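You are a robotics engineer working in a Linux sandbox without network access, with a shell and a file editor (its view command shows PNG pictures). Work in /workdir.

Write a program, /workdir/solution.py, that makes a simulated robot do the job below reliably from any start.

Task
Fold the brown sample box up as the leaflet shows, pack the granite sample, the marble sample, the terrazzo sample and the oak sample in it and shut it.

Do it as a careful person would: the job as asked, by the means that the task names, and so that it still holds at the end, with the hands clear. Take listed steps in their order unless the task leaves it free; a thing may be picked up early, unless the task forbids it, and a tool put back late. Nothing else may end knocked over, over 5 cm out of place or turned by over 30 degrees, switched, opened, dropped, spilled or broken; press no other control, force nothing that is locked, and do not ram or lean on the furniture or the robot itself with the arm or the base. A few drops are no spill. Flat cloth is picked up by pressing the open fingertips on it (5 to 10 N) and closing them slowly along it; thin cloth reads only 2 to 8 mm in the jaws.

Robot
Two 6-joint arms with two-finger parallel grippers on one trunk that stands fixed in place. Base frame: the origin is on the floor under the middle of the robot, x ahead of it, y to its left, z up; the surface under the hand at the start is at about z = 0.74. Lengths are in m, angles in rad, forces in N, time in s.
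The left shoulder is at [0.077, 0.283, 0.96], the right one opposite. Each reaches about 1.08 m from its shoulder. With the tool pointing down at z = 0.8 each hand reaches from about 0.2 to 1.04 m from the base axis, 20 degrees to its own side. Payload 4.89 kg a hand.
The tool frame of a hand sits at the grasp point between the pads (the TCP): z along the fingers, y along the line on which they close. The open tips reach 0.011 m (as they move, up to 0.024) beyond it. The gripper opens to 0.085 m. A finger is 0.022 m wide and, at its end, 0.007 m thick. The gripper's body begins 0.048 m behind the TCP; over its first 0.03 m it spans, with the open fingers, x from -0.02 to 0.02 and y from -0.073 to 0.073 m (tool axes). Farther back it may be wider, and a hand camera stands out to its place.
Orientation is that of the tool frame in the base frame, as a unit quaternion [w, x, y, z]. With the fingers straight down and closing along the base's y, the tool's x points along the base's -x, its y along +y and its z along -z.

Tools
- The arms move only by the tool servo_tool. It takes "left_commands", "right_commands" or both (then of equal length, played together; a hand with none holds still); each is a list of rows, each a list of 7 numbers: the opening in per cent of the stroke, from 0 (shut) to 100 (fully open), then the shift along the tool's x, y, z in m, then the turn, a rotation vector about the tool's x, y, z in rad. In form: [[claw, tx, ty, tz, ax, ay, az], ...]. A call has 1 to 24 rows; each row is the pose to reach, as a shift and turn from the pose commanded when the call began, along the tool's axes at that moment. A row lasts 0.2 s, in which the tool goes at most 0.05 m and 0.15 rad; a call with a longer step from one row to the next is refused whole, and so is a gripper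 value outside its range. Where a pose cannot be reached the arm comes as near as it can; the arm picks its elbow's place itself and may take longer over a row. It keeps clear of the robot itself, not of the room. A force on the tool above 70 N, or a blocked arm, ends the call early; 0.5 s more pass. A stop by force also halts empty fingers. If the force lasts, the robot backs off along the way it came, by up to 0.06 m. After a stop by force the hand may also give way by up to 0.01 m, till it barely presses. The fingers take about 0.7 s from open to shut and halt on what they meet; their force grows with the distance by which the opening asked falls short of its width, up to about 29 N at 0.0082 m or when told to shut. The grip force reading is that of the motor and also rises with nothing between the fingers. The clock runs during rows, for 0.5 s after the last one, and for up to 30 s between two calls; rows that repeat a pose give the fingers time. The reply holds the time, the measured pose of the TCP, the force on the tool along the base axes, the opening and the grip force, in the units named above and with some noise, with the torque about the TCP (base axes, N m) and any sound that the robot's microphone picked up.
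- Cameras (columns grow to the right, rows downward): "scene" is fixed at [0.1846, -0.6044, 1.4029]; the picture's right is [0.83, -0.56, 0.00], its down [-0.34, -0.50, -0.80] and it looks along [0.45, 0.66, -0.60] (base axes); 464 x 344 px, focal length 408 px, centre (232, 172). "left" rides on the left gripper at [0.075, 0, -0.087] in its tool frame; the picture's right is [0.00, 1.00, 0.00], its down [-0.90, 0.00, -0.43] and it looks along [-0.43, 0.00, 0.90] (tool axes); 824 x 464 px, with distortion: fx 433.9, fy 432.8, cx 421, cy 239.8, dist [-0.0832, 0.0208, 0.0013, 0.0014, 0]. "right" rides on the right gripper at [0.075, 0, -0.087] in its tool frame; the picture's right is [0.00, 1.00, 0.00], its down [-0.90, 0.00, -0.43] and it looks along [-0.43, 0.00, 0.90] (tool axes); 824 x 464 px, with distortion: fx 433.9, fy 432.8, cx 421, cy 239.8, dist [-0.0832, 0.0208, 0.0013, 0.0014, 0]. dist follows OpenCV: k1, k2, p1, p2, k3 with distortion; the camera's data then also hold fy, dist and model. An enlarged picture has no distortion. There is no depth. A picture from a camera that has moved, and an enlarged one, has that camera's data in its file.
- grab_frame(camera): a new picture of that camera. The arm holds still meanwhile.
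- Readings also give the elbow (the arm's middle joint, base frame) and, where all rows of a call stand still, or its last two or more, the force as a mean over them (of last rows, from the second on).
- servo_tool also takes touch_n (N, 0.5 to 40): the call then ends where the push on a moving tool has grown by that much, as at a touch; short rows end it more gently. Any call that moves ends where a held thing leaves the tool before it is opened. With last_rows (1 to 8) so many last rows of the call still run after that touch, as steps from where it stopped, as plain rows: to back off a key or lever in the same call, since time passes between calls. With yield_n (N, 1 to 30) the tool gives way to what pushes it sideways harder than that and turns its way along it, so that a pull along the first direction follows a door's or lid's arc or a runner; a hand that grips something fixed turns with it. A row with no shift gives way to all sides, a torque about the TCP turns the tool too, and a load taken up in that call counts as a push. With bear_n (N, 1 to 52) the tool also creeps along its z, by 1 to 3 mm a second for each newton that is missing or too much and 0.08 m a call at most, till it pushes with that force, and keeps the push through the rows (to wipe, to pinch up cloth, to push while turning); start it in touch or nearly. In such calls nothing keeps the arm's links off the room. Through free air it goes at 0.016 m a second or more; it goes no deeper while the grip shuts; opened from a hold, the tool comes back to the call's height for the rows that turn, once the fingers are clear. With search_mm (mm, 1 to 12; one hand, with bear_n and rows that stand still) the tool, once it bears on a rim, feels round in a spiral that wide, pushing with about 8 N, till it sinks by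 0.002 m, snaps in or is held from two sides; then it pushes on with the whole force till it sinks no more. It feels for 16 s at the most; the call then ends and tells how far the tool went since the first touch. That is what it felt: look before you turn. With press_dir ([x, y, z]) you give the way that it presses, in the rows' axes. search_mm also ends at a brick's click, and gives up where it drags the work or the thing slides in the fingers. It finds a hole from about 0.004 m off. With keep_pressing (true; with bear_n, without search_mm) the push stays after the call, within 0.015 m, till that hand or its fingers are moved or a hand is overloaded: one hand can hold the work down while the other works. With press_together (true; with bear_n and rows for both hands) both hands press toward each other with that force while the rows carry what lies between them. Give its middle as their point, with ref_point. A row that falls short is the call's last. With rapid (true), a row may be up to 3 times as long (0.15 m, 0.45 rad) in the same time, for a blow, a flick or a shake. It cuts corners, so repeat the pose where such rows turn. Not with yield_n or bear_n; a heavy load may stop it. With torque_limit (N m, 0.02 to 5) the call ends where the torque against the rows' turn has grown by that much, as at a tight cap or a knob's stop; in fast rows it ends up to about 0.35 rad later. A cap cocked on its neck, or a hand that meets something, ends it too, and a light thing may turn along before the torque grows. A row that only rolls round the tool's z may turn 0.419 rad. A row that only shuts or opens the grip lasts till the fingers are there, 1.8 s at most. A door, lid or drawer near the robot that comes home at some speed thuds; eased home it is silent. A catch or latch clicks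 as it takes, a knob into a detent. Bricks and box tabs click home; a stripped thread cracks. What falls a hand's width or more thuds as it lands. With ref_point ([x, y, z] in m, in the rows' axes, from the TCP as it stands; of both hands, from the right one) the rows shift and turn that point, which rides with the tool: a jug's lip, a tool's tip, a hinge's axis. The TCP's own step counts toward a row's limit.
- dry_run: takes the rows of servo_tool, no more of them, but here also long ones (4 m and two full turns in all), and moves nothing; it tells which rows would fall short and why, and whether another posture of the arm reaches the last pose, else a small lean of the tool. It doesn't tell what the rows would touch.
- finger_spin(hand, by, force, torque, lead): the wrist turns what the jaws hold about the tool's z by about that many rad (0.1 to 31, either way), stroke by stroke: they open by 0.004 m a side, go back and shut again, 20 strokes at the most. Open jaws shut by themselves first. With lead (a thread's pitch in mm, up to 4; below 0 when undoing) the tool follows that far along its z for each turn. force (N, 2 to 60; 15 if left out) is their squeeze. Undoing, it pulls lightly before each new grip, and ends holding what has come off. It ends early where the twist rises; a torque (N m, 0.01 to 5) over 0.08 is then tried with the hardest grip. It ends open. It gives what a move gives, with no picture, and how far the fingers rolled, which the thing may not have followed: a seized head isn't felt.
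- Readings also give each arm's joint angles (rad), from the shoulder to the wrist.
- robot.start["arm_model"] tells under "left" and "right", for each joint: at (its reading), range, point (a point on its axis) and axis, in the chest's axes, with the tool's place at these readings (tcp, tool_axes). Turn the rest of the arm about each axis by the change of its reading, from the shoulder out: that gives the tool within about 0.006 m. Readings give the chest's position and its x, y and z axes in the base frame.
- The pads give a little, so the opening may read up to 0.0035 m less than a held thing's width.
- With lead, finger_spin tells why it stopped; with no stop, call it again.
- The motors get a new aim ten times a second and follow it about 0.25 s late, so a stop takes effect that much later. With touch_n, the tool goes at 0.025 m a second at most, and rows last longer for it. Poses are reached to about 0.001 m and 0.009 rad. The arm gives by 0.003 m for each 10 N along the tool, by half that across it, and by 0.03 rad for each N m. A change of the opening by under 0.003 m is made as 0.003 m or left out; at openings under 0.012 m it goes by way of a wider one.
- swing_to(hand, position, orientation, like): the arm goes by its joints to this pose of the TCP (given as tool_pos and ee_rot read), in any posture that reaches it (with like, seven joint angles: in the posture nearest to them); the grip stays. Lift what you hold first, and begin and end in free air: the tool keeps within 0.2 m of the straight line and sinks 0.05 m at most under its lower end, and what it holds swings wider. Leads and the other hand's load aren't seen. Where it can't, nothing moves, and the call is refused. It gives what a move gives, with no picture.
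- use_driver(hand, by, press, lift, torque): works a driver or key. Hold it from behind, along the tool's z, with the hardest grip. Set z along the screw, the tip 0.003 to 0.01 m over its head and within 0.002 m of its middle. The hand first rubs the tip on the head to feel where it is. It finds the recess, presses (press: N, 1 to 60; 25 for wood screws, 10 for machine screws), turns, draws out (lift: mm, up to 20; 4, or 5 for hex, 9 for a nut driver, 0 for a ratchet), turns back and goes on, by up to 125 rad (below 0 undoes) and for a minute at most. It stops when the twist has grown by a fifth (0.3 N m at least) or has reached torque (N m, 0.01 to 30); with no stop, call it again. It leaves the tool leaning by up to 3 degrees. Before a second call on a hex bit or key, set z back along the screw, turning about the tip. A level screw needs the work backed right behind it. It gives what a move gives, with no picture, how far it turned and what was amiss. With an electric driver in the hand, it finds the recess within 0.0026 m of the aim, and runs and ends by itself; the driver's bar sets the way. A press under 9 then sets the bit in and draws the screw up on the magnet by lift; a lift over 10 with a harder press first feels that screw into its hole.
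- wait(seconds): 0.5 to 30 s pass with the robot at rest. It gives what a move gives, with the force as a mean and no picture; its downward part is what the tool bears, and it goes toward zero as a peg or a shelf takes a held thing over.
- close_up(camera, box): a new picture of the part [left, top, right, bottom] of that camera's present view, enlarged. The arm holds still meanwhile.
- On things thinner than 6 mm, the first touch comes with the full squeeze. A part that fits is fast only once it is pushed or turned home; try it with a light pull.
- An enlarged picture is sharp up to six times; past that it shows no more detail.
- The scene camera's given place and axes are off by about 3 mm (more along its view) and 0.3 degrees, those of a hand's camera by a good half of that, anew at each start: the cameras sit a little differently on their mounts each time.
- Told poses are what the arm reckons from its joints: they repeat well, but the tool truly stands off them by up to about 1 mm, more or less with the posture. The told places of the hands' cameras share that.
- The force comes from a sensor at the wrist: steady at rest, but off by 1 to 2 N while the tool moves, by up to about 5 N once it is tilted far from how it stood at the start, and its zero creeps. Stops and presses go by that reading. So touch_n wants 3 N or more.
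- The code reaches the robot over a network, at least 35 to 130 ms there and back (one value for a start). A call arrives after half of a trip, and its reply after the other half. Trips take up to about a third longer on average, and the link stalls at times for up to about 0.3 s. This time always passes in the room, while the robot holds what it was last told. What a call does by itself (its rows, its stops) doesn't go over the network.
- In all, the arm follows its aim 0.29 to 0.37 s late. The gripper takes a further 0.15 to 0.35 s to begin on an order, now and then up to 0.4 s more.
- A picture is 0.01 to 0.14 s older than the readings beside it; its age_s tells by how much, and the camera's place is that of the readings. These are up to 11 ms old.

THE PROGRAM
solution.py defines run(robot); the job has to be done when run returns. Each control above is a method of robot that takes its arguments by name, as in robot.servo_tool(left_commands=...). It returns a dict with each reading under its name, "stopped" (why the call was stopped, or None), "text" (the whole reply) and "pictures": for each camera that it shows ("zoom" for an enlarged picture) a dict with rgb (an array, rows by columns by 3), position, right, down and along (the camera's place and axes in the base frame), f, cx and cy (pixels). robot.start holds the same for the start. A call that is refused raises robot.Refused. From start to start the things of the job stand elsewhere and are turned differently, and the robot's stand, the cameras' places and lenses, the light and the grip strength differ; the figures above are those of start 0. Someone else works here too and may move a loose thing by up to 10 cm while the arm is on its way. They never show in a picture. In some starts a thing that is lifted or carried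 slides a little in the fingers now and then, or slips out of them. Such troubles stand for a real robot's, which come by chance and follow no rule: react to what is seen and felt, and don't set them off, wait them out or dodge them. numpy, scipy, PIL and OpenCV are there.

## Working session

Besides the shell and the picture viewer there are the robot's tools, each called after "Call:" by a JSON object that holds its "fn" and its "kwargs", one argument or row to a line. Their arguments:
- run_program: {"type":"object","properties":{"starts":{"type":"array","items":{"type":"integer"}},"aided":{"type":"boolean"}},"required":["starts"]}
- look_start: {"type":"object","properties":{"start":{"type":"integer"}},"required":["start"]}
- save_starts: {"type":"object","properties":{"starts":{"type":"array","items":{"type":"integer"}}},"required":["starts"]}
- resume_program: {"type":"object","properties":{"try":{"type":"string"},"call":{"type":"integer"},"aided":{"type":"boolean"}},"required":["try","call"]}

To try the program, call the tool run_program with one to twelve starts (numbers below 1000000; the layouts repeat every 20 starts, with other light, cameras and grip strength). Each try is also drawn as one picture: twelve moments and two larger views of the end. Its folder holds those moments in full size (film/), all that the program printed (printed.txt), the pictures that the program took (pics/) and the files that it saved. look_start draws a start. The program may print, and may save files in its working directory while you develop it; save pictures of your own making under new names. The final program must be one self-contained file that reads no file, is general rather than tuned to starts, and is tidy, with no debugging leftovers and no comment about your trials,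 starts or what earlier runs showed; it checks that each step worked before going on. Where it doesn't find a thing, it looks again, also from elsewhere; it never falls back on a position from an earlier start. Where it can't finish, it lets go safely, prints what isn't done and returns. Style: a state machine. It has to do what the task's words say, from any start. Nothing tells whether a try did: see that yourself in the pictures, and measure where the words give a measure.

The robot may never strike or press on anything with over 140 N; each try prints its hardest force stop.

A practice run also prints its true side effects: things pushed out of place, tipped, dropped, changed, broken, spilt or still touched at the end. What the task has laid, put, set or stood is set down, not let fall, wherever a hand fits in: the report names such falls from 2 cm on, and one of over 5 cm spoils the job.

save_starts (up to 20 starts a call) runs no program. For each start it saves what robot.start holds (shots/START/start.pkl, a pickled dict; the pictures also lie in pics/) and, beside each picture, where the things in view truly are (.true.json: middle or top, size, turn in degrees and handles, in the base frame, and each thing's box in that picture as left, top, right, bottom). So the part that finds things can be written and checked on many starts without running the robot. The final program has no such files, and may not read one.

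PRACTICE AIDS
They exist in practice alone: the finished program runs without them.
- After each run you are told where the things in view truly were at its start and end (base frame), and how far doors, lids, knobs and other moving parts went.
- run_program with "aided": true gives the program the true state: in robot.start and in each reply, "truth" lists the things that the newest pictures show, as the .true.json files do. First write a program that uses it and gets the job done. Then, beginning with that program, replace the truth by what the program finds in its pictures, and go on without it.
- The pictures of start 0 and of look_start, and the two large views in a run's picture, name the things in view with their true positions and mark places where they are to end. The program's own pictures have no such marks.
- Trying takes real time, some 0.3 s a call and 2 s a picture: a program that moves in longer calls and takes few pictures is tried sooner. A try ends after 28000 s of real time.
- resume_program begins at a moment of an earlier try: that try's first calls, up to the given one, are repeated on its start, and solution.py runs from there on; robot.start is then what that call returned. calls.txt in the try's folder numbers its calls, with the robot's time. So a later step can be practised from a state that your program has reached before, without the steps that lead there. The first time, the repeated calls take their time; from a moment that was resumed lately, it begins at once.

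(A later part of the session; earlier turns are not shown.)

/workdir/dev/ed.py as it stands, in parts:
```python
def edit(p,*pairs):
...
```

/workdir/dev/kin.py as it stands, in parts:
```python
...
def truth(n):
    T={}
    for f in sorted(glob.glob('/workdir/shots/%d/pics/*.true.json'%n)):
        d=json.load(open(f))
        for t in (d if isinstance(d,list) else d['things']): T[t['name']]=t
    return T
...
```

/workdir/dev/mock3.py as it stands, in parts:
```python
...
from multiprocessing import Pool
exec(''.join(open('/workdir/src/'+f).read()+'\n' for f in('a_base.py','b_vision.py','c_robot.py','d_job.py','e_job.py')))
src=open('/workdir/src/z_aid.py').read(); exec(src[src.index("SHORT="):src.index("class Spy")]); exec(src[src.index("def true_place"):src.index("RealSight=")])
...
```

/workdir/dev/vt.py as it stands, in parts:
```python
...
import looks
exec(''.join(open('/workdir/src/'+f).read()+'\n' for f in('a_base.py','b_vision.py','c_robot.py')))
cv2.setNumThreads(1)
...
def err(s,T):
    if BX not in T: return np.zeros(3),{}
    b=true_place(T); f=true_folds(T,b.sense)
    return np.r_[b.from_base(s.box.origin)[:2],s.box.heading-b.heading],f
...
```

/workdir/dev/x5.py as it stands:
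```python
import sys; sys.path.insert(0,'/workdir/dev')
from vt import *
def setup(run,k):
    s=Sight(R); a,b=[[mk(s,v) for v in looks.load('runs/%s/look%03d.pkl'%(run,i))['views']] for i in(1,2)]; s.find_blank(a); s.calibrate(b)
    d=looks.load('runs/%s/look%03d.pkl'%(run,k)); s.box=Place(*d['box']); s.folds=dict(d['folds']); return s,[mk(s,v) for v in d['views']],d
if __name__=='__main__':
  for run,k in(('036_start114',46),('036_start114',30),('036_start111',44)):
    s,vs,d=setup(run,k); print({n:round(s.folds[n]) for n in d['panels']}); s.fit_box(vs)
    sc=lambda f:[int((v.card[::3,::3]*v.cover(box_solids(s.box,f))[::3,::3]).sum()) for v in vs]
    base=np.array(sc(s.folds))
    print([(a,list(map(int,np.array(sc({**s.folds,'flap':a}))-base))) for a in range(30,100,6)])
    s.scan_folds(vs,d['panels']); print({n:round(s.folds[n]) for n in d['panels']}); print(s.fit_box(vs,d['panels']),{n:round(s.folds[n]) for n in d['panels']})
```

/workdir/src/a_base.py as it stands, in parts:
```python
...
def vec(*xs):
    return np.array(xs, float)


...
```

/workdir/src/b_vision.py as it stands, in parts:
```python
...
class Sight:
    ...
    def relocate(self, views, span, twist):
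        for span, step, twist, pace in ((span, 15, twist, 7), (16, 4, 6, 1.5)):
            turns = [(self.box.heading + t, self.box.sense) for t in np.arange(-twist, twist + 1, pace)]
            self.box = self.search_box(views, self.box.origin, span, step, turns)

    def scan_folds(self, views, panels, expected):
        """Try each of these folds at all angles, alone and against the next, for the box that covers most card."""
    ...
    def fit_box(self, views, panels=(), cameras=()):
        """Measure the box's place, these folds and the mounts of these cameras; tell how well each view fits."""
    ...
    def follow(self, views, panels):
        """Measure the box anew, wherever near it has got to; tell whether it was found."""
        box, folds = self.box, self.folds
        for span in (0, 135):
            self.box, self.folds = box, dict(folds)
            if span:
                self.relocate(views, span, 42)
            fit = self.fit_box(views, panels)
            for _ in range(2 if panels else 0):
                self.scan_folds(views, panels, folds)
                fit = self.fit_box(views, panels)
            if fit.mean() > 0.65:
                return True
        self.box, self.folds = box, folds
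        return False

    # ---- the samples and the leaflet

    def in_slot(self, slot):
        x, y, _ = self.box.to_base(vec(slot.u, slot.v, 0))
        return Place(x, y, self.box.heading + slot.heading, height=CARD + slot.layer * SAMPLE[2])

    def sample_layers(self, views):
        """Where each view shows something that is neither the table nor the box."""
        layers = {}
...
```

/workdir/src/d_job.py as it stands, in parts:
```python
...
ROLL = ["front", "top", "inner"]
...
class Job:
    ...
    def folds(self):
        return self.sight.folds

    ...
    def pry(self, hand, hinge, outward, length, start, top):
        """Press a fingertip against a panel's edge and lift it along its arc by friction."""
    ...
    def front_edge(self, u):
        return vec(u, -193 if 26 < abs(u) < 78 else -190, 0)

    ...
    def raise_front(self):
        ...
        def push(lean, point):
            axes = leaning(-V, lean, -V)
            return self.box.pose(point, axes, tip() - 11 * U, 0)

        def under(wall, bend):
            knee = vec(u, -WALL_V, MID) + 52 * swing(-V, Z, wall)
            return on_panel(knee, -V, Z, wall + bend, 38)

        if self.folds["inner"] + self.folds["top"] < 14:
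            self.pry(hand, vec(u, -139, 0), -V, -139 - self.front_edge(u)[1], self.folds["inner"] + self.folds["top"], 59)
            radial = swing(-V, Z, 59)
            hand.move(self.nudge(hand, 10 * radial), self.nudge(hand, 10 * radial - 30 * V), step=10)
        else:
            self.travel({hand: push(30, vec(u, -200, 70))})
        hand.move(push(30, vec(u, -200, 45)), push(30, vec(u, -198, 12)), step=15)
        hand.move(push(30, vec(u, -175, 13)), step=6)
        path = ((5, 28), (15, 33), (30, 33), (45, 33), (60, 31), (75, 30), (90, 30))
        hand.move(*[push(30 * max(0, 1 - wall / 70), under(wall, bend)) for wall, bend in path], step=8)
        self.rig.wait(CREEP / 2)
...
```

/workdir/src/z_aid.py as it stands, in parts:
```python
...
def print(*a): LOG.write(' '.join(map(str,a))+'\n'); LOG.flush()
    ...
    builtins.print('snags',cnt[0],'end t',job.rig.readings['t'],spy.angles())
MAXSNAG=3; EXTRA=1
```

```bash
cd /workdir && export OMP_NUM_THREADS=1 OPENBLAS_NUM_THREADS=1 && python3 - <<'E'
import sys; sys.path.insert(0,'dev'); from ed import edit
edit('b_vision.py',(('''        box, folds = self.box, self.folds
        for span in (0, 135):''','''    # ---- the samples and the leaflet'''),'''        box, folds = self.box, self.folds
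        found = [(0.65, box, folds)]
        for span, first, enough in ((0, panels, 0.9), (0, (), 0.75), (135, panels, 0)):
            self.box, self.folds = box, dict(folds)
            if span:
                self.relocate(views, span, 42)
            fit = self.fit_box(views, first)
            for _ in range(2 if panels else 0):
                self.scan_folds(views, panels, folds)
                fit = self.fit_box(views, panels)
            found.append((fit.mean(), self.box, self.folds))
            if max(trial[0] for trial in found) > enough:
                break
        _, self.box, self.folds = max(found, key=lambda trial: trial[0])
        return self.box is not box

'''))
edit('d_job.py',('''        if self.folds["inner"] + self.folds["top"] < 14:
            self.pry(hand, vec(u, -139, 0), -V, -139 - self.front_edge(u)[1], self.folds["inner"] + self.folds["top"], 59)
''','''        if sum(self.folds[name] for name in ROLL) < 14:
            self.pry(hand, vec(u, -139, 0), -V, -139 - self.front_edge(u)[1], 0, 59)
'''))
E
cat > dev/x6.py <<'E'
from x5 import *
def job(a):
    run,k=a; s,vs,d=setup(run,k); box=s.box; f0=dict(s.folds); out=[]; T=truth(d); tf=err(s,T)[1]
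    for pr,pn in (((90,78,96),['back','lid','flap']),((90,81,94),['back','lid','flap']),((89,91,89),['lid','flap']),((88,84,94),['lid','flap'])):
        s.box=box; s.folds={**f0,**dict(zip(('back','lid','flap'),pr))}; t=time.time(); ok=s.follow(vs,pn)
        out.append('%s %d %s %s -> %s true %s %.1fs'%(run,k,pr,ok,[round(s.folds[n]) for n in('back','lid','flap')],[round(tf.get(n,-1)) for n in('back','lid','flap')],time.time()-t))
    return '\n'.join(out)
if __name__=='__main__':
    with Pool(2) as p:
        for o in p.imap(job,[('036_start116',44),('036_start116',45),('036_start114',46),('036_start114',48),('036_start111',44),('036_start111',46),('036_start101',46),('036_start101',47)]): print(o)
E
cd dev && python3 x6.py; grep "see04" ../runs/036_start101/log.txt | cut -c1-200
```

```text
036_start116 44 (90, 78, 96) True -> [88, 79, 97] true [89, 86, 50] 6.3s
036_start116 44 (90, 81, 94) True -> [88, 87, 48] true [89, 86, 50] 3.3s
036_start116 44 (89, 91, 89) True -> [89, 87, 48] true [89, 86, 50] 1.2s
036_start116 44 (88, 84, 94) True -> [88, 87, 48] true [89, 86, 50] 1.2s
036_start116 45 (90, 78, 96) True -> [88, 87, 46] true [89, 86, 47] 3.8s
036_start116 45 (90, 81, 94) True -> [88, 87, 46] true [89, 86, 47] 3.3s
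036_start116 45 (89, 91, 89) True -> [89, 87, 46] true [89, 86, 47] 1.4s
036_start116 45 (88, 84, 94) True -> [88, 87, 46] true [89, 86, 47] 1.4s
036_start114 46 (90, 78, 96) True -> [88, 77, 64] true [88, 77, 64] 1.6s
036_start114 46 (90, 81, 94) True -> [88, 77, 64] true [88, 77, 64] 1.6s
036_start114 46 (89, 91, 89) True -> [89, 77, 64] true [88, 77, 64] 1.4s
036_start114 46 (88, 84, 94) True -> [88, 77, 64] true [88, 77, 64] 1.4s
036_start114 48 (90, 78, 96) True -> [89, 89, 21] true [89, 89, 20] 1.9s
036_start114 48 (90, 81, 94) True -> [89, 89, 21] true [89, 89, 20] 1.8s
036_start114 48 (89, 91, 89) True -> [89, 89, 21] true [89, 89, 20] 1.6s
036_start114 48 (88, 84, 94) True -> [88, 89, 21] true [89, 89, 20] 1.4s
036_start111 44 (90, 78, 96) True -> [88, 79, 62] true [89, 77, 62] 1.5s
036_start111 44 (90, 81, 94) True -> [88, 79, 62] true [89, 77, 62] 1.7s
036_start111 44 (89, 91, 89) True -> [89, 79, 62] true [89, 77, 62] 1.4s
036_start111 44 (88, 84, 94) True -> [88, 79, 62] true [89, 77, 62] 1.4s
036_start111 46 (90, 78, 96) True -> [87, 90, 19] true [89, 89, 18] 1.7s
036_start111 46 (90, 81, 94) True -> [87, 90, 19] true [89, 89, 18] 1.7s
036_start111 46 (89, 91, 89) True -> [89, 90, 19] true [89, 89, 18] 1.2s
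036_start111 46 (88, 84, 94) True -> [88, 90, 19] true [89, 89, 18] 1.2s
036_start101 46 (90, 78, 96) True -> [88, 90, 96] true [87, 93, 87] 1.5s
036_start101 46 (90, 81, 94) True -> [88, 90, 94] true [87, 93, 87] 1.6s
036_start101 46 (89, 91, 89) True -> [89, 90, 89] true [87, 93, 87] 1.2s
036_start101 46 (88, 84, 94) True -> [88, 90, 94] true [87, 93, 87] 1.2s
  see040 look q[97 96] box(501 28 -19.2) e[-0.7  0.2 -0. ] ba=35(-2) li=25(+3)
  see041 look q[96 93] box(501 28 -19.2) e[-1.2  0.7  0.1] ba=92(+1) li=53(-1)
  see042 look q[97 95] box(501 28 -19.2) e[-1.4  0.7  0.2] ba=92(+1) li=53(-1) fl=64(+2)
  see043 look q[97 94] box(501 28 -19.3) e[-1.2  0.3  0. ] ba=91(+0) li=69(-0) fl=61(+1)
  see044 look q[97 96] box(501 27 -19.2) e[-0.7  0.   0. ] ba=89(+1) li=81(+0) fl=98(+4)
  see045 look q[97 97] box(501 27 -19.1) e[-0.7  0.1  0.1] li=81(+0)
  see046 look q[97 97] box(501 27 -19.2) e[-0.6  0.1  0.1] li=90(-3)multiprocessing.pool.RemoteTraceback: 
"""
Traceback (most recent call last):
  File "/workdir/dev/x6.py", line 3, in job
    run,k=a; s,vs,d=setup(run,k); box=s.box; f0=dict(s.folds); out=[]; T=truth(d); tf=err(s,T)[1]
                    ~~~~~^^^^^^^
  File "/workdir/dev/x5.py", line 5, in setup
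    d=looks.load('runs/%s/look%03d.pkl'%(run,k)); s.box=Place(*d['box']); s.folds=dict(d['folds']); return s,[mk(s,v) for v in d['views']],d
  File "/workdir/dev/looks.py", line 3, in load
    d=pickle.load(open(f,'rb'))
                  ~~~~^^^^^^^^
FileNotFoundError: [Errno 2] No such file or directory: 'runs/036_start101/look047.pkl'
"""

The above exception was the direct cause of the following exception:

Traceback (most recent call last):
  File "/workdir/dev/x6.py", line 10, in <module>
    for o in p.imap(job,[('036_start116',44),('036_start116',45),('036_start114',46),('036_start114',48),('036_start111',44),('036_start111',46),('036_start101',46),('036_start101',47)]): print(o)
             ~~~~~~^^^^^^^^^^^^^^^^^^^^^^^^^^^^^^^^^^^^^^^^^^^^^^^^^^^^^^^^^^^^^^^^^^^^^^^^^^^^^^^^^^^^^^^^^^^^^^^^^^^^^^^^^^^^^^^^^^^^^^^^^^^^^^^^^^^^^^^^^^^^^^^^^^^^^^^^^^^^^^^^^^^^^^^
FileNotFoundError: [Errno 2] No such file or directory: 'runs/036_start101/look047.pkl'
```

```bash
cd /workdir && export OMP_NUM_THREADS=1 OPENBLAS_NUM_THREADS=1 && sed -i 's/^MAXSNAG=3; EXTRA=1/MAXSNAG=4; EXTRA=3/' src/z_aid.py && time python3 dev/mock3.py 2>&1 | tail -45 | cut -c1-220; python3 dev/build.py dev
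```

```text
raise_sides big   6:28(lw3-rknu) 14:28(lw3-rknu) 17:28(lw3-rknu) 8:28(lw3-rknu) 19:55(lw3-rknu) 2:55(lw3-rknu) 0:55(lw3-rknu) 13:55(lw3-rknu) 3:55(lw3-rknu) +11
raise_sides leaf  10:5(lpad) 
roll_front big   6:31(lw3-rknu) 15:31(lknu-rw3) 12:31(lknu-rw3) 16:31(lknu-rw3) 7:31(lknu-rw3) 14:31(lw3-rknu) 5:31(lknu-rw3) 9:31(lknu-rw3) 10:31(lknu-rw3) +11
fold_flap  big   19:58(lw3-rw3) 
tuck_wings sv    7:25(l) 
t 635.2000000000104
0 travel<raise_sides 1 52 (1)
1 travel<raise_sides 1 52 (1)
2 travel<raise_sides 1 52 (1)
3 travel<raise_sides 1 52 (1)
4 travel<raise_sides 1 52 (1); hold_tray [-1, 40] 12
5 travel<raise_sides 1 52 (1)
6 travel<raise_sides 1 9 (1); hold_tray [-1, 40] 11
7 travel<raise_sides 1 52 (1)
8 travel<raise_sides 1 9 (1); hold_tray [-1, 40] 6; hold_tray [-1, 40] 9
9 travel<raise_sides 1 52 (1); hold_tray [-1, 40] 9
10 travel<raise_sides 1 52 (1)
11 travel<raise_sides 1 52 (1)
12 travel<raise_sides 1 52 (1); hold_tray [-1, 40] 10
13 travel<raise_sides 1 52 (1)
14 travel<raise_sides 1 9 (1)
15 travel<raise_sides 1 52 (1)
16 travel<raise_sides 1 52 (1)
17 travel<raise_sides 1 9 (1); hold_tray [-1, 40] 12
18 travel<raise_sides 1 52 (1)
19 travel<raise_sides 1 52 (1); hold_tray [-1, 30] 12
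real	2m38.342s
user	5m5.614s
sys	0m0.764s
```

Call:
{"fn": "run_program", "kwargs": {
  "starts": [120,122,124,125,128,129,130,131,132,134,136,126],
  "aided": true
}}

```text
start 120: the program ran to its end; ended at 908 s after 446 calls; force stops 0; side effects: none; picture: runs/038_start120/film.png
truly, at the start (base frame, m): brown sample box middle [0.505, 0.07, 0.741], turned 8.0 degrees; granite sample middle [0.524, 0.444, 0.75], turned -103.0 degrees; brown sample box inside top [0.504, 0.071, 0.743], turned 8.0 degrees; marble sample middle [0.788, 0.309, 0.75], turned -105.0 degrees; terrazzo sample middle [0.727, 0.045, 0.75], turned 84.0 degrees; oak sample middle [0.809, -0.258, 0.75], turned -23.0 degrees; brown sample box inner wall middle [0.528, -0.095, 0.741], turned to -0.0 degrees (shut 90.0, open 0.0); brown sample box lid flap middle [0.459, 0.385, 0.741], turned to 0.0 degrees (shut 90.0, open 0.0); brown sample box wall top middle [0.524, -0.068, 0.741], turned to -0.0 degrees (shut 90.0, open 0.0); brown sample box right lid wing middle [0.578, 0.303, 0.741], turned to 0.0 degrees (shut 90.0, open 0.0); brown sample box front wall middle [0.52, -0.041, 0.741], turned to -0.0 degrees (shut 90.0, open 0.0); brown sample box left front ear middle [0.406, -0.058, 0.741], turned to -0.0 degrees (shut 90.0, open 0.0); brown sample box lid middle [0.474, 0.285, 0.741], turned to 0.0 degrees (shut 90.0, open 0.0); brown sample box right front ear middle [0.635, -0.025, 0.741], turned to -0.0 degrees (shut 90.0, open 0.0); brown sample box right back ear middle [0.604, 0.196, 0.741], turned to 0.0 degrees (shut 90.0, open 0.0); brown sample box left lid wing middle [0.368, 0.273, 0.741], turned to 0.0 degrees (shut 90.0, open 0.0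)
truly, at the end (base frame, m): brown sample box middle [0.509, 0.067, 0.741], turned 9.0 degrees; brown sample box inside top [0.509, 0.068, 0.743], turned 9.0 degrees; brown sample box wall top middle [0.523, -0.016, 0.79], turned to 92.7 degrees (shut 90.0, open 0.0); brown sample box left back ear middle [0.433, 0.139, 0.766], turned to 89.4 degrees (shut 90.0, open 0.0); brown sample box left front ear middle [0.461, -0.026, 0.766], turned to 89.6 degrees (shut 90.0, open 0.0); brown sample box lid flap middle [0.522, -0.008, 0.77], turned to 87.4 degrees (shut 90.0, open 0.0); brown sample box lid middle [0.508, 0.074, 0.79], turned to 92.2 degrees (shut 90.0, open 0.0); brown sample box back wall middle [0.495, 0.153, 0.766], turned to 87.7 degrees (shut 90.0, open 0.0); brown sample box front wall middle [0.523, -0.019, 0.766], turned to 89.4 degrees (shut 90.0, open 0.0); brown sample box inner wall middle [0.522, -0.012, 0.766], turned to 86.5 degrees (shut 90.0, open 0.0); brown sample box left lid wing middle [0.422, 0.056, 0.772], turned to 87.8 degrees (shut 90.0, open 0.0); brown sample box left side middle [0.419, 0.052, 0.766], turned to 89.5 degrees (shut 90.0, open 0.0); brown sample box right lid wing middle [0.595, 0.084, 0.772], turned to 87.8 degrees (shut 90.0, open 0.0); brown sample box right side middle [0.6, 0.082, 0.766], turned to 89.5 degrees (shut 90.0, open 0.0)
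truly, parts that move: brown sample box inner wall turns from 90 (shut) to 0 (open) degrees: -0 at the start, -0 to 122.1 on the way, 86.5 at the end; brown sample box lid flap turns from 90 (shut) to 0 (open) degrees: 0 at the start, 0 to 106.8 on the way, 87.4 at the end; brown sample box wall top turns from 90 (shut) to 0 (open) degrees: -0 at the start, -0 to 94.5 on the way, 92.7 at the end; brown sample box right lid wing turns from 90 (shut) to 0 (open) degrees: 0 at the start, -0.5 to 107.5 on the way, 87.8 at the end; brown sample box front wall turns from 90 (shut) to 0 (open) degrees: -0 at the start, -0.2 to 91 on the way, 89.4 at the end; brown sample box left front ear turns from 90 (shut) to 0 (open) degrees: -0 at the start, -0 to 153.3 on the way, 89.6 at the end; brown sample box lid turns from 90 (shut) to 0 (open) degrees: 0 at the start, -0.9 to 92.2 on the way, 92.2 at the end; brown sample box right front ear turns from 90 (shut) to 0 (open) degrees: -0 at the start, -0.3 to 152.3 on the way, 89.6 at the end
snags 0 end t 907.8 Rfe=90 Lfe=90 Lbe=89 F=89 T=93 I=86 B=88 Lid=92 Fl=87 Lw=88

start 122: the program ran to its end; ended at 905 s after 469 calls; force stops 0; side effects: none; picture: runs/038_start122/film.png
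truly, at the start (base frame, m): brown sample box middle [0.639, 0.069, 0.741], turned -7.0 degrees; granite sample middle [0.89, 0.255, 0.75], turned 39.0 degrees; brown sample box inside top [0.64, 0.071, 0.743], turned -7.0 degrees; marble sample middle [0.704, 0.469, 0.75], turned -118.0 degrees; terrazzo sample middle [0.87, -0.113, 0.75], turned -143.0 degrees; oak sample middle [0.733, -0.385, 0.75], turned -162.0 degrees; brown sample box lid middle [0.666, 0.285, 0.741], turned to 0.0 degrees (shut 90.0, open 0.0); brown sample box lid flap middle [0.679, 0.386, 0.741], turned to 0.0 degrees (shut 90.0, open 0.0); brown sample box right lid wing middle [0.772, 0.275, 0.741], turned to 0.0 degrees (shut 90.0, open 0.0); brown sample box left lid wing middle [0.561, 0.301, 0.741], turned to 0.0 degrees (shut 90.0, open 0.0); brown sample box back wall middle [0.653, 0.18, 0.741], turned to -0.0 degrees (shut 90.0, open 0.0); brown sample box right back ear middle [0.768, 0.165, 0.741], turned to 0.0 degrees (shut 90.0, open 0.0); brown sample box left back ear middle [0.538, 0.193, 0.741], turned to 0.0 degrees (shut 90.0, open 0.0); brown sample box inner wall middle [0.619, -0.096, 0.741], turned to 0.0 degrees (shut 90.0, open 0.0); brown sample box right side middle [0.755, 0.055, 0.741], turned to 0.0 degrees (shut 90.0, open 0.0); brown sample box left side middle [0.524, 0.084, 0.741], turned to 0.0 degrees (shut 90.0, open 0.0)
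truly, at the end (base frame, m): brown sample box middle [0.645, 0.068, 0.741], turned -5.0 degrees; brown sample box wall top middle [0.637, -0.015, 0.79], turned to 92.7 degrees (shut 90.0, open 0.0); brown sample box left back ear middle [0.588, 0.157, 0.766], turned to 89.5 degrees (shut 90.0, open 0.0); brown sample box left front ear middle [0.575, -0.009, 0.766], turned to 89.6 degrees (shut 90.0, open 0.0); brown sample box lid flap middle [0.638, -0.007, 0.77], turned to 87.7 degrees (shut 90.0, open 0.0); brown sample box back wall middle [0.653, 0.155, 0.766], turned to 88.0 degrees (shut 90.0, open 0.0); brown sample box front wall middle [0.637, -0.018, 0.766], turned to 89.4 degrees (shut 90.0, open 0.0); brown sample box lid middle [0.645, 0.075, 0.79], turned to 92.0 degrees (shut 90.0, open 0.0); brown sample box inner wall middle [0.638, -0.011, 0.766], turned to 86.5 degrees (shut 90.0, open 0.0); brown sample box left lid wing middle [0.558, 0.08, 0.771], turned to 87.8 degrees (shut 90.0, open 0.0); brown sample box left side middle [0.553, 0.076, 0.766], turned to 89.5 degrees (shut 90.0, open 0.0); brown sample box right lid wing middle [0.733, 0.064, 0.771], turned to 87.8 degrees (shut 90.0, open 0.0); brown sample box right side middle [0.736, 0.06, 0.766], turned to 89.5 degrees (shut 90.0, open 0.0)
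truly, parts that move: brown sample box lid turns from 90 (shut) to 0 (open) degrees: 0 at the start, -0.9 to 92 on the way, 92 at the end; brown sample box lid flap turns from 90 (shut) to 0 (open) degrees: 0 at the start, 0 to 107.2 on the way, 87.7 at the end; brown sample box right lid wing turns from 90 (shut) to 0 (open) degrees: 0 at the start, -0.3 to 107.3 on the way, 87.8 at the end; brown sample box left lid wing turns from 90 (shut) to 0 (open) degrees: 0 at the start, -0.4 to 108 on the way, 87.8 at the end; brown sample box back wall turns from 90 (shut) to 0 (open) degrees: -0 at the start, -1.5 to 90.5 on the way, 88 at the end; brown sample box right back ear turns from 90 (shut) to 0 (open) degrees: 0 at the start, -1 to 149.4 on the way, 89.5 at the end; brown sample box left back ear turns from 90 (shut) to 0 (open) degrees: 0 at the start, -0.3 to 150.5 on the way, 89.5 at the end; brown sample box inner wall turns from 90 (shut) to 0 (open) degrees: 0 at the start, 0 to 121.7 on the way, 86.5 at the end
snags 0 end t 905.1 Rfe=90 Lfe=90 Lbe=90 F=89 T=93 I=86 B=88 Lid=92 Fl=88 Lw=88

start 124: the program ran to its end; ended at 908 s after 458 calls; force stops 0; side effects: none; picture: runs/038_start124/film.png
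truly, at the start (base frame, m): brown sample box middle [0.533, -0.074, 0.741], turned 17.0 degrees; granite sample middle [0.545, 0.325, 0.75], turned 66.0 degrees; brown sample box inside top [0.533, -0.072, 0.743], turned 17.0 degrees; marble sample middle [0.665, 0.159, 0.75], turned 11.0 degrees; terrazzo sample middle [0.471, -0.412, 0.75], turned 117.0 degrees; oak sample middle [0.648, -0.331, 0.75], turned -75.0 degrees; brown sample box right lid wing middle [0.568, 0.168, 0.741], turned to 0.0 degrees (shut 90.0, open 0.0); brown sample box right back ear middle [0.611, 0.066, 0.741], turned to 0.0 degrees (shut 90.0, open 0.0); brown sample box lid middle [0.468, 0.133, 0.741], turned to 0.0 degrees (shut 90.0, open 0.0); brown sample box back wall middle [0.5, 0.032, 0.741], turned to -0.0 degrees (shut 90.0, open 0.0); brown sample box lid flap middle [0.438, 0.23, 0.741], turned to 0.0 degrees (shut 90.0, open 0.0); brown sample box inner wall middle [0.583, -0.233, 0.741], turned to -0.0 degrees (shut 90.0, open 0.0); brown sample box right side middle [0.644, -0.039, 0.741], turned to 0.0 degrees (shut 90.0, open 0.0); brown sample box left lid wing middle [0.366, 0.104, 0.741], turned to 0.0 degrees (shut 90.0, open 0.0); brown sample box left back ear middle [0.389, -0.003, 0.741], turned to 0.0 degrees (shut 90.0, open 0.0); brown sample box wall top middle [0.575, -0.207, 0.741], turned to -0.0 degrees (shut 90.0, open 0.0)
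truly, at the end (base frame, m): brown sample box middle [0.539, -0.086, 0.741], turned 18.0 degrees; brown sample box wall top middle [0.565, -0.165, 0.79], turned to 93.2 degrees (shut 90.0, open 0.0); brown sample box left front ear middle [0.506, -0.184, 0.766], turned to 89.6 degrees (shut 90.0, open 0.0); brown sample box left back ear middle [0.453, -0.026, 0.766], turned to 89.4 degrees (shut 90.0, open 0.0); brown sample box lid flap middle [0.563, -0.157, 0.769], turned to 86.7 degrees (shut 90.0, open 0.0); brown sample box lid middle [0.537, -0.079, 0.79], turned to 93.0 degrees (shut 90.0, open 0.0); brown sample box front wall middle [0.566, -0.168, 0.766], turned to 89.4 degrees (shut 90.0, open 0.0); brown sample box back wall middle [0.512, -0.002, 0.766], turned to 87.4 degrees (shut 90.0, open 0.0); brown sample box inner wall middle [0.564, -0.161, 0.766], turned to 86.0 degrees (shut 90.0, open 0.0); brown sample box left lid wing middle [0.455, -0.109, 0.771], turned to 87.9 degrees (shut 90.0, open 0.0); brown sample box left side middle [0.452, -0.114, 0.766], turned to 89.9 degrees (shut 90.0, open 0.0); brown sample box right lid wing middle [0.622, -0.054, 0.771], turned to 87.8 degrees (shut 90.0, open 0.0); brown sample box right side middle [0.627, -0.057, 0.766], turned to 89.5 degrees (shut 90.0, open 0.0); leaflet middle [0.843, -0.044, 0.873], turned -83.0 degrees
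truly, parts that move: brown sample box right lid wing turns from 90 (shut) to 0 (open) degrees: 0 at the start, 0 to 107.2 on the way, 87.8 at the end; brown sample box right back ear turns from 90 (shut) to 0 (open) degrees: 0 at the start, -0.1 to 151.4 on the way, 89.4 at the end; brown sample box lid turns from 90 (shut) to 0 (open) degrees: 0 at the start, -0.8 to 93 on the way, 93 at the end; brown sample box back wall turns from 90 (shut) to 0 (open) degrees: -0 at the start, -1.6 to 90.5 on the way, 87.4 at the end; brown sample box lid flap turns from 90 (shut) to 0 (open) degrees: 0 at the start, 0 to 106.6 on the way, 86.7 at the end; brown sample box inner wall turns from 90 (shut) to 0 (open) degrees: -0 at the start, -0 to 120.8 on the way, 86 at the end; brown sample box right side turns from 90 (shut) to 0 (open) degrees: 0 at the start, 0 to 132.2 on the way, 89.5 at the end; brown sample box left lid wing turns from 90 (shut) to 0 (open) degrees: 0 at the start, -1.2 to 107.4 on the way, 87.9 at the end
snags 0 end t 907.9 Rfe=90 Lfe=90 Rbe=89 Lbe=89 F=89 T=93 I=86 B=87 Lid=93 Fl=87 Lw=88

start 125: the program ran to its end; ended at 880 s after 454 calls; force stops 0; side effects: none; picture: runs/038_start125/film.png
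truly, at the start (base frame, m): brown sample box middle [0.66, 0.067, 0.741], turned 25.0 degrees; granite sample middle [0.728, 0.475, 0.75], turned 2.0 degrees; brown sample box inside top [0.659, 0.069, 0.743], turned 25.0 degrees; marble sample middle [0.858, 0.452, 0.75], turned 154.0 degrees; terrazzo sample middle [0.569, -0.228, 0.75], turned -168.0 degrees; oak sample middle [0.875, -0.26, 0.75], turned 139.0 degrees; brown sample box left front ear middle [0.601, -0.083, 0.741], turned to -0.0 degrees (shut 90.0, open 0.0); brown sample box inner wall middle [0.729, -0.084, 0.741], turned to -0.0 degrees (shut 90.0, open 0.0); brown sample box wall top middle [0.718, -0.059, 0.741], turned to -0.0 degrees (shut 90.0, open 0.0); brown sample box front wall middle [0.706, -0.034, 0.741], turned to -0.0 degrees (shut 90.0, open 0.0); brown sample box left side middle [0.554, 0.019, 0.741], turned to 0.0 degrees (shut 90.0, open 0.0); brown sample box right lid wing middle [0.664, 0.312, 0.741], turned to 0.0 degrees (shut 90.0, open 0.0); brown sample box lid flap middle [0.526, 0.357, 0.741], turned to 0.0 degrees (shut 90.0, open 0.0); brown sample box lid middle [0.569, 0.265, 0.741], turned to -0.0 degrees (shut 90.0, open 0.0); brown sample box right front ear middle [0.812, 0.014, 0.741], turned to -0.0 degrees (shut 90.0, open 0.0); brown sample box right back ear middle [0.719, 0.216, 0.741], turned to 0.0 degrees (shut 90.0, open 0.0)
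truly, at the end (base frame, m): brown sample box middle [0.669, 0.065, 0.741], turned 25.0 degrees; brown sample box wall top middle [0.705, -0.011, 0.79], turned to 93.2 degrees (shut 90.0, open 0.0); brown sample box left front ear middle [0.648, -0.037, 0.766], turned to 89.6 degrees (shut 90.0, open 0.0); brown sample box left back ear middle [0.576, 0.113, 0.766], turned to 89.4 degrees (shut 90.0, open 0.0); brown sample box lid flap middle [0.701, -0.003, 0.77], turned to 86.9 degrees (shut 90.0, open 0.0); brown sample box front wall middle [0.706, -0.014, 0.766], turned to 89.4 degrees (shut 90.0, open 0.0); brown sample box lid middle [0.666, 0.071, 0.79], turned to 92.7 degrees (shut 90.0, open 0.0); brown sample box back wall middle [0.632, 0.144, 0.766], turned to 87.4 degrees (shut 90.0, open 0.0); brown sample box inner wall middle [0.703, -0.007, 0.766], turned to 85.9 degrees (shut 90.0, open 0.0); brown sample box left lid wing middle [0.588, 0.031, 0.771], turned to 87.8 degrees (shut 90.0, open 0.0); brown sample box left side middle [0.586, 0.026, 0.766], turned to 89.6 degrees (shut 90.0, open 0.0); brown sample box right lid wing middle [0.747, 0.106, 0.771], turned to 87.8 degrees (shut 90.0, open 0.0); brown sample box right side middle [0.752, 0.104, 0.766], turned to 89.5 degrees (shut 90.0, open 0.0); leaflet middle [1.034, 0.045, 0.873], turned -94.0 degrees
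truly, parts that move: brown sample box left front ear turns from 90 (shut) to 0 (open) degrees: -0 at the start, -0.5 to 150.5 on the way, 89.6 at the end; brown sample box inner wall turns from 90 (shut) to 0 (open) degrees: -0 at the start, -0 to 120.3 on the way, 85.9 at the end; brown sample box wall top turns from 90 (shut) to 0 (open) degrees: -0 at the start, -0 to 95 on the way, 93.2 at the end; brown sample box front wall turns from 90 (shut) to 0 (open) degrees: -0 at the start, -0.2 to 90.8 on the way, 89.4 at the end; brown sample box left side turns from 90 (shut) to 0 (open) degrees: 0 at the start, 0 to 134.4 on the way, 89.6 at the end; brown sample box right lid wing turns from 90 (shut) to 0 (open) degrees: 0 at the start, 0 to 107.8 on the way, 87.8 at the end; brown sample box lid flap turns from 90 (shut) to 0 (open) degrees: 0 at the start, 0 to 107.3 on the way, 86.9 at the end; brown sample box lid turns from 90 (shut) to 0 (open) degrees: -0 at the start, -0.8 to 92.7 on the way, 92.7 at the end
snags 0 end t 879.6 Rfe=90 Lfe=90 Lbe=89 F=89 T=93 I=86 B=87 Lid=93 Fl=87 Lw=88

start 128: the program ran to its end; ended at 849 s after 459 calls; force stops 0; side effects: none; picture: runs/038_start128/film.png
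truly, at the start (base frame, m): brown sample box middle [0.556, 0.039, 0.741], turned -150.0 degrees; granite sample middle [0.469, 0.399, 0.75], turned -79.0 degrees; brown sample box inside top [0.557, 0.038, 0.743], turned -150.0 degrees; marble sample middle [0.626, 0.309, 0.75], turned -65.0 degrees; terrazzo sample middle [0.512, -0.379, 0.75], turned -67.0 degrees; oak sample middle [0.679, -0.446, 0.75], turned 89.0 degrees; brown sample box right lid wing middle [0.575, -0.205, 0.741], turned to 0.0 degrees (shut 90.0, open 0.0); brown sample box lid middle [0.665, -0.149, 0.741], turned to 0.0 degrees (shut 90.0, open 0.0); brown sample box lid flap middle [0.716, -0.236, 0.741], turned to 0.0 degrees (shut 90.0, open 0.0); brown sample box right back ear middle [0.511, -0.115, 0.741], turned to 0.0 degrees (shut 90.0, open 0.0); brown sample box left front ear middle [0.6, 0.195, 0.741], turned to -0.0 degrees (shut 90.0, open 0.0); brown sample box back wall middle [0.612, -0.057, 0.741], turned to -0.0 degrees (shut 90.0, open 0.0); brown sample box left side middle [0.656, 0.098, 0.741], turned to 0.0 degrees (shut 90.0, open 0.0); brown sample box left lid wing middle [0.759, -0.098, 0.741], turned to 0.0 degrees (shut 90.0, open 0.0); leaflet middle [0.899, 0.06, 0.873], turned -82.0 degrees; brown sample box right side middle [0.456, -0.019, 0.741], turned to 0.0 degrees (shut 90.0, open 0.0)
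truly, at the end (base frame, m): brown sample box middle [0.565, 0.043, 0.741], turned -150.0 degrees; brown sample box wall top middle [0.523, 0.115, 0.79], turned to 92.2 degrees (shut 90.0, open 0.0); brown sample box right front ear middle [0.469, 0.083, 0.766], turned to 89.6 degrees (shut 90.0, open 0.0); brown sample box right back ear middle [0.551, -0.062, 0.766], turned to 89.5 degrees (shut 90.0, open 0.0); brown sample box lid flap middle [0.527, 0.108, 0.771], turned to 88.0 degrees (shut 90.0, open 0.0); brown sample box front wall middle [0.521, 0.118, 0.766], turned to 89.4 degrees (shut 90.0, open 0.0); brown sample box back wall middle [0.609, -0.033, 0.766], turned to 88.1 degrees (shut 90.0, open 0.0); brown sample box lid middle [0.568, 0.037, 0.791], turned to 91.8 degrees (shut 90.0, open 0.0); brown sample box inner wall middle [0.525, 0.111, 0.766], turned to 87.0 degrees (shut 90.0, open 0.0); brown sample box right lid wing middle [0.491, -0.004, 0.772], turned to 87.8 degrees (shut 90.0, open 0.0); brown sample box right side middle [0.486, -0.004, 0.766], turned to 89.5 degrees (shut 90.0, open 0.0); brown sample box left lid wing middle [0.642, 0.084, 0.772], turned to 87.8 degrees (shut 90.0, open 0.0); brown sample box left side middle [0.644, 0.089, 0.766], turned to 89.4 degrees (shut 90.0, open 0.0); leaflet middle [0.899, 0.06, 0.873], turned -82.0 degrees
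truly, parts that move: brown sample box right lid wing turns from 90 (shut) to 0 (open) degrees: 0 at the start, 0 to 107.9 on the way, 87.8 at the end; brown sample box lid turns from 90 (shut) to 0 (open) degrees: 0 at the start, -1 to 91.8 on the way, 91.8 at the end; brown sample box lid flap turns from 90 (shut) to 0 (open) degrees: 0 at the start, 0 to 106.5 on the way, 88 at the end; brown sample box right back ear turns from 90 (shut) to 0 (open) degrees: 0 at the start, -0.1 to 148.5 on the way, 89.5 at the end; brown sample box left front ear turns from 90 (shut) to 0 (open) degrees: -0 at the start, -0 to 153.2 on the way, 89.6 at the end; brown sample box back wall turns from 90 (shut) to 0 (open) degrees: -0 at the start, -0.5 to 90.5 on the way, 88.1 at the end; brown sample box left side turns from 90 (shut) to 0 (open) degrees: 0 at the start, 0 to 132.4 on the way, 89.4 at the end; brown sample box left lid wing turns from 90 (shut) to 0 (open) degrees: 0 at the start, -0.3 to 107.5 on the way, 87.8 at the end
snags 0 end t 848.9 Rfe=90 Lfe=90 Rbe=90 F=89 T=92 I=87 B=88 Lid=92 Fl=88 Rw=88

start 129: the program ran to its end; ended at 889 s after 453 calls; force stops 0; side effects: none; picture: runs/038_start129/film.png
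truly, at the start (base frame, m): brown sample box middle [0.498, 0.097, 0.741], turned 18.0 degrees; granite sample middle [0.636, 0.362, 0.75], turned 1.0 degrees; brown sample box inside top [0.498, 0.099, 0.743], turned 18.0 degrees; marble sample middle [0.472, 0.485, 0.75], turned 44.0 degrees; terrazzo sample middle [0.669, -0.198, 0.75], turned -113.0 degrees; oak sample middle [0.665, -0.082, 0.75], turned 140.0 degrees; brown sample box right lid wing middle [0.53, 0.34, 0.741], turned to 0.0 degrees (shut 90.0, open 0.0); brown sample box right back ear middle [0.574, 0.239, 0.741], turned to 0.0 degrees (shut 90.0, open 0.0); brown sample box lid middle [0.43, 0.304, 0.741], turned to 0.0 degrees (shut 90.0, open 0.0); brown sample box lid flap middle [0.399, 0.4, 0.741], turned to 0.0 degrees (shut 90.0, open 0.0); brown sample box back wall middle [0.463, 0.203, 0.741], turned to -0.0 degrees (shut 90.0, open 0.0); brown sample box inner wall middle [0.55, -0.061, 0.741], turned to -0.0 degrees (shut 90.0, open 0.0); brown sample box wall top middle [0.542, -0.035, 0.741], turned to -0.0 degrees (shut 90.0, open 0.0); brown sample box front wall middle [0.533, -0.008, 0.741], turned to -0.0 degrees (shut 90.0, open 0.0); brown sample box right side middle [0.609, 0.134, 0.741], turned to 0.0 degrees (shut 90.0, open 0.0); brown sample box left lid wing middle [0.329, 0.274, 0.741], turned to 0.0 degrees (shut 90.0, open 0.0)
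truly, at the end (base frame, m): brown sample box middle [0.509, 0.094, 0.741], turned 19.0 degrees; brown sample box wall top middle [0.536, 0.015, 0.79], turned to 93.3 degrees (shut 90.0, open 0.0); brown sample box left back ear middle [0.421, 0.152, 0.766], turned to 89.4 degrees (shut 90.0, open 0.0); brown sample box left front ear middle [0.477, -0.006, 0.766], turned to 89.6 degrees (shut 90.0, open 0.0); brown sample box lid flap middle [0.533, 0.022, 0.77], turned to 87.4 degrees (shut 90.0, open 0.0); brown sample box lid middle [0.507, 0.1, 0.79], turned to 92.2 degrees (shut 90.0, open 0.0); brown sample box back wall middle [0.481, 0.176, 0.766], turned to 87.8 degrees (shut 90.0, open 0.0); brown sample box front wall middle [0.537, 0.011, 0.766], turned to 89.4 degrees (shut 90.0, open 0.0); brown sample box inner wall middle [0.535, 0.018, 0.766], turned to 85.8 degrees (shut 90.0, open 0.0); brown sample box left lid wing middle [0.425, 0.069, 0.771], turned to 87.8 degrees (shut 90.0, open 0.0); brown sample box left side middle [0.422, 0.064, 0.766], turned to 89.6 degrees (shut 90.0, open 0.0); brown sample box right lid wing middle [0.591, 0.125, 0.771], turned to 87.8 degrees (shut 90.0, open 0.0); brown sample box right side middle [0.596, 0.123, 0.766], turned to 89.6 degrees (shut 90.0, open 0.0); leaflet middle [0.86, 0.064, 0.873], turned -90.0 degrees
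truly, parts that move: brown sample box right lid wing turns from 90 (shut) to 0 (open) degrees: 0 at the start, 0 to 107 on the way, 87.8 at the end; brown sample box right back ear turns from 90 (shut) to 0 (open) degrees: 0 at the start, -0.2 to 152.7 on the way, 90 at the end; brown sample box lid turns from 90 (shut) to 0 (open) degrees: 0 at the start, -0.8 to 92.2 on the way, 92.2 at the end; brown sample box lid flap turns from 90 (shut) to 0 (open) degrees: 0 at the start, 0 to 105.3 on the way, 87.4 at the end; brown sample box back wall turns from 90 (shut) to 0 (open) degrees: -0 at the start, -1.6 to 90.5 on the way, 87.8 at the end; brown sample box inner wall turns from 90 (shut) to 0 (open) degrees: -0 at the start, -0 to 121.9 on the way, 85.8 at the end; brown sample box wall top turns from 90 (shut) to 0 (open) degrees: -0 at the start, -0 to 94.9 on the way, 93.3 at the end; brown sample box front wall turns from 90 (shut) to 0 (open) degrees: -0 at the start, -0.2 to 90.8 on the way, 89.4 at the end
snags 0 end t 888.4 Rfe=90 Lfe=90 Lbe=89 F=89 T=93 I=86 B=88 Lid=92 Fl=87 Lw=88

start 130: the program ran to its end; ended at 901 s after 452 calls; force stops 0; side effects: none; picture: runs/038_start130/film.png
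truly, at the start (base frame, m): brown sample box middle [0.533, 0.113, 0.741], turned 1.0 degrees; granite sample middle [0.465, 0.487, 0.75], turned -16.0 degrees; brown sample box inside top [0.533, 0.114, 0.743], turned 1.0 degrees; marble sample middle [0.653, 0.515, 0.75], turned -96.0 degrees; terrazzo sample middle [0.693, -0.159, 0.75], turned -68.0 degrees; oak sample middle [0.397, -0.23, 0.75], turned -10.0 degrees; brown sample box inner wall middle [0.536, -0.054, 0.741], turned to -0.0 degrees (shut 90.0, open 0.0); brown sample box wall top middle [0.535, -0.027, 0.741], turned to -0.0 degrees (shut 90.0, open 0.0); brown sample box right front ear middle [0.651, 0.002, 0.741], turned to -0.0 degrees (shut 90.0, open 0.0); brown sample box lid flap middle [0.528, 0.431, 0.741], turned to 0.0 degrees (shut 90.0, open 0.0); brown sample box front wall middle [0.535, 0.001, 0.741], turned to -0.0 degrees (shut 90.0, open 0.0); brown sample box right lid wing middle [0.635, 0.335, 0.741], turned to 0.0 degrees (shut 90.0, open 0.0); brown sample box lid middle [0.529, 0.33, 0.741], turned to 0.0 degrees (shut 90.0, open 0.0); brown sample box right side middle [0.649, 0.114, 0.741], turned to 0.0 degrees (shut 90.0, open 0.0); brown sample box left front ear middle [0.419, -0.002, 0.741], turned to -0.0 degrees (shut 90.0, open 0.0); brown sample box left lid wing middle [0.423, 0.331, 0.741], turned to 0.0 degrees (shut 90.0, open 0.0)
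truly, at the end (base frame, m): brown sample box middle [0.541, 0.109, 0.741], turned 3.0 degrees; brown sample box wall top middle [0.545, 0.025, 0.79], turned to 92.8 degrees (shut 90.0, open 0.0); brown sample box left front ear middle [0.483, 0.022, 0.766], turned to 89.6 degrees (shut 90.0, open 0.0); brown sample box left back ear middle [0.473, 0.189, 0.766], turned to 89.5 degrees (shut 90.0, open 0.0); brown sample box lid flap middle [0.545, 0.033, 0.771], turned to 88.3 degrees (shut 90.0, open 0.0); brown sample box lid middle [0.541, 0.115, 0.791], turned to 91.4 degrees (shut 90.0, open 0.0); brown sample box back wall middle [0.537, 0.196, 0.766], turned to 88.4 degrees (shut 90.0, open 0.0); brown sample box front wall middle [0.546, 0.022, 0.766], turned to 89.4 degrees (shut 90.0, open 0.0); brown sample box inner wall middle [0.545, 0.029, 0.766], turned to 86.3 degrees (shut 90.0, open 0.0); brown sample box left lid wing middle [0.453, 0.107, 0.772], turned to 87.8 degrees (shut 90.0, open 0.0); brown sample box left side middle [0.45, 0.104, 0.766], turned to 89.5 degrees (shut 90.0, open 0.0); brown sample box right lid wing middle [0.629, 0.116, 0.772], turned to 87.8 degrees (shut 90.0, open 0.0); brown sample box right side middle [0.633, 0.113, 0.766], turned to 89.5 degrees (shut 90.0, open 0.0); leaflet middle [0.809, 0.163, 0.873], turned -102.0 degrees
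truly, parts that move: brown sample box inner wall turns from 90 (shut) to 0 (open) degrees: -0 at the start, -0 to 121.4 on the way, 86.3 at the end; brown sample box wall top turns from 90 (shut) to 0 (open) degrees: -0 at the start, -0 to 94.6 on the way, 92.8 at the end; brown sample box right front ear turns from 90 (shut) to 0 (open) degrees: -0 at the start, -0.2 to 151.5 on the way, 89.6 at the end; brown sample box lid flap turns from 90 (shut) to 0 (open) degrees: 0 at the start, 0 to 106.6 on the way, 88.3 at the end; brown sample box front wall turns from 90 (shut) to 0 (open) degrees: -0 at the start, -0.2 to 90.8 on the way, 89.4 at the end; brown sample box right lid wing turns from 90 (shut) to 0 (open) degrees: 0 at the start, -0.2 to 107.2 on the way, 87.8 at the end; brown sample box lid turns from 90 (shut) to 0 (open) degrees: 0 at the start, -0.9 to 91.4 on the way, 91.4 at the end; brown sample box right side turns from 90 (shut) to 0 (open) degrees: 0 at the start, 0 to 133.2 on the way, 89.5 at the end
snags 0 end t 900.3 Rfe=90 Lfe=90 Lbe=90 F=89 T=93 I=86 B=88 Lid=91 Fl=88 Lw=88

start 131: the program ran to its end; ended at 922 s after 446 calls; force stops 0; side effects: none; picture: runs/038_start131/film.png
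truly, at the start (base frame, m): brown sample box middle [0.602, -0.043, 0.741], turned 25.0 degrees; granite sample middle [0.832, 0.127, 0.75], turned 149.0 degrees; brown sample box inside top [0.601, -0.041, 0.743], turned 25.0 degrees; marble sample middle [0.685, 0.328, 0.75], turned -36.0 degrees; terrazzo sample middle [0.54, -0.33, 0.75], turned 140.0 degrees; oak sample middle [0.727, -0.367, 0.75], turned -82.0 degrees; brown sample box inner wall middle [0.673, -0.194, 0.741], turned to -0.0 degrees (shut 90.0, open 0.0); brown sample box right lid wing middle [0.605, 0.202, 0.741], turned to 0.0 degrees (shut 90.0, open 0.0); brown sample box wall top middle [0.661, -0.169, 0.741], turned to -0.0 degrees (shut 90.0, open 0.0); brown sample box front wall middle [0.649, -0.144, 0.741], turned to -0.0 degrees (shut 90.0, open 0.0); brown sample box right back ear middle [0.66, 0.107, 0.741], turned to 0.0 degrees (shut 90.0, open 0.0); brown sample box left front ear middle [0.545, -0.194, 0.741], turned to -0.0 degrees (shut 90.0, open 0.0); brown sample box right front ear middle [0.755, -0.096, 0.741], turned to -0.0 degrees (shut 90.0, open 0.0); brown sample box lid middle [0.51, 0.154, 0.741], turned to -0.0 degrees (shut 90.0, open 0.0); brown sample box lid flap middle [0.467, 0.246, 0.741], turned to 0.0 degrees (shut 90.0, open 0.0); brown sample box back wall middle [0.555, 0.058, 0.741], turned to -0.0 degrees (shut 90.0, open 0.0)
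truly, at the end (base frame, m): brown sample box middle [0.611, -0.051, 0.741], turned 26.0 degrees; brown sample box wall top middle [0.647, -0.126, 0.79], turned to 93.2 degrees (shut 90.0, open 0.0); brown sample box left front ear middle [0.591, -0.153, 0.766], turned to 89.6 degrees (shut 90.0, open 0.0); brown sample box left back ear middle [0.517, -0.003, 0.766], turned to 89.5 degrees (shut 90.0, open 0.0); brown sample box lid flap middle [0.644, -0.119, 0.77], turned to 88.2 degrees (shut 90.0, open 0.0); brown sample box front wall middle [0.648, -0.129, 0.766], turned to 89.4 degrees (shut 90.0, open 0.0); brown sample box back wall middle [0.573, 0.028, 0.766], turned to 88.6 degrees (shut 90.0, open 0.0); brown sample box lid middle [0.608, -0.045, 0.79], turned to 91.6 degrees (shut 90.0, open 0.0); brown sample box inner wall middle [0.645, -0.122, 0.766], turned to 86.0 degrees (shut 90.0, open 0.0); brown sample box left lid wing middle [0.53, -0.086, 0.771], turned to 87.8 degrees (shut 90.0, open 0.0); brown sample box left side middle [0.528, -0.09, 0.766], turned to 89.5 degrees (shut 90.0, open 0.0); brown sample box right lid wing middle [0.689, -0.01, 0.771], turned to 87.8 degrees (shut 90.0, open 0.0); brown sample box right side middle [0.694, -0.011, 0.766], turned to 89.5 degrees (shut 90.0, open 0.0)
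truly, parts that move: brown sample box inner wall turns from 90 (shut) to 0 (open) degrees: -0 at the start, -0 to 121.9 on the way, 86 at the end; brown sample box right lid wing turns from 90 (shut) to 0 (open) degrees: 0 at the start, 0 to 107.6 on the way, 87.8 at the end; brown sample box wall top turns from 90 (shut) to 0 (open) degrees: -0 at the start, -0 to 95 on the way, 93.2 at the end; brown sample box front wall turns from 90 (shut) to 0 (open) degrees: -0 at the start, -0.2 to 90.7 on the way, 89.4 at the end; brown sample box right back ear turns from 90 (shut) to 0 (open) degrees: 0 at the start, -0.7 to 150.8 on the way, 89.5 at the end; brown sample box left front ear turns from 90 (shut) to 0 (open) degrees: -0 at the start, -0 to 151.2 on the way, 89.6 at the end; brown sample box right front ear turns from 90 (shut) to 0 (open) degrees: -0 at the start, -0.7 to 151.5 on the way, 89.6 at the end; brown sample box lid turns from 90 (shut) to 0 (open) degrees: -0 at the start, -0.9 to 91.6 on the way, 91.6 at the end
snags 0 end t 922.0 Rfe=90 Lfe=90 Lbe=90 F=89 T=93 I=86 B=89 Lid=92 Fl=88 Lw=88

start 132: the program ran to its end; ended at 847 s after 441 calls; force stops 0; side effects: none; picture: runs/038_start132/film.png
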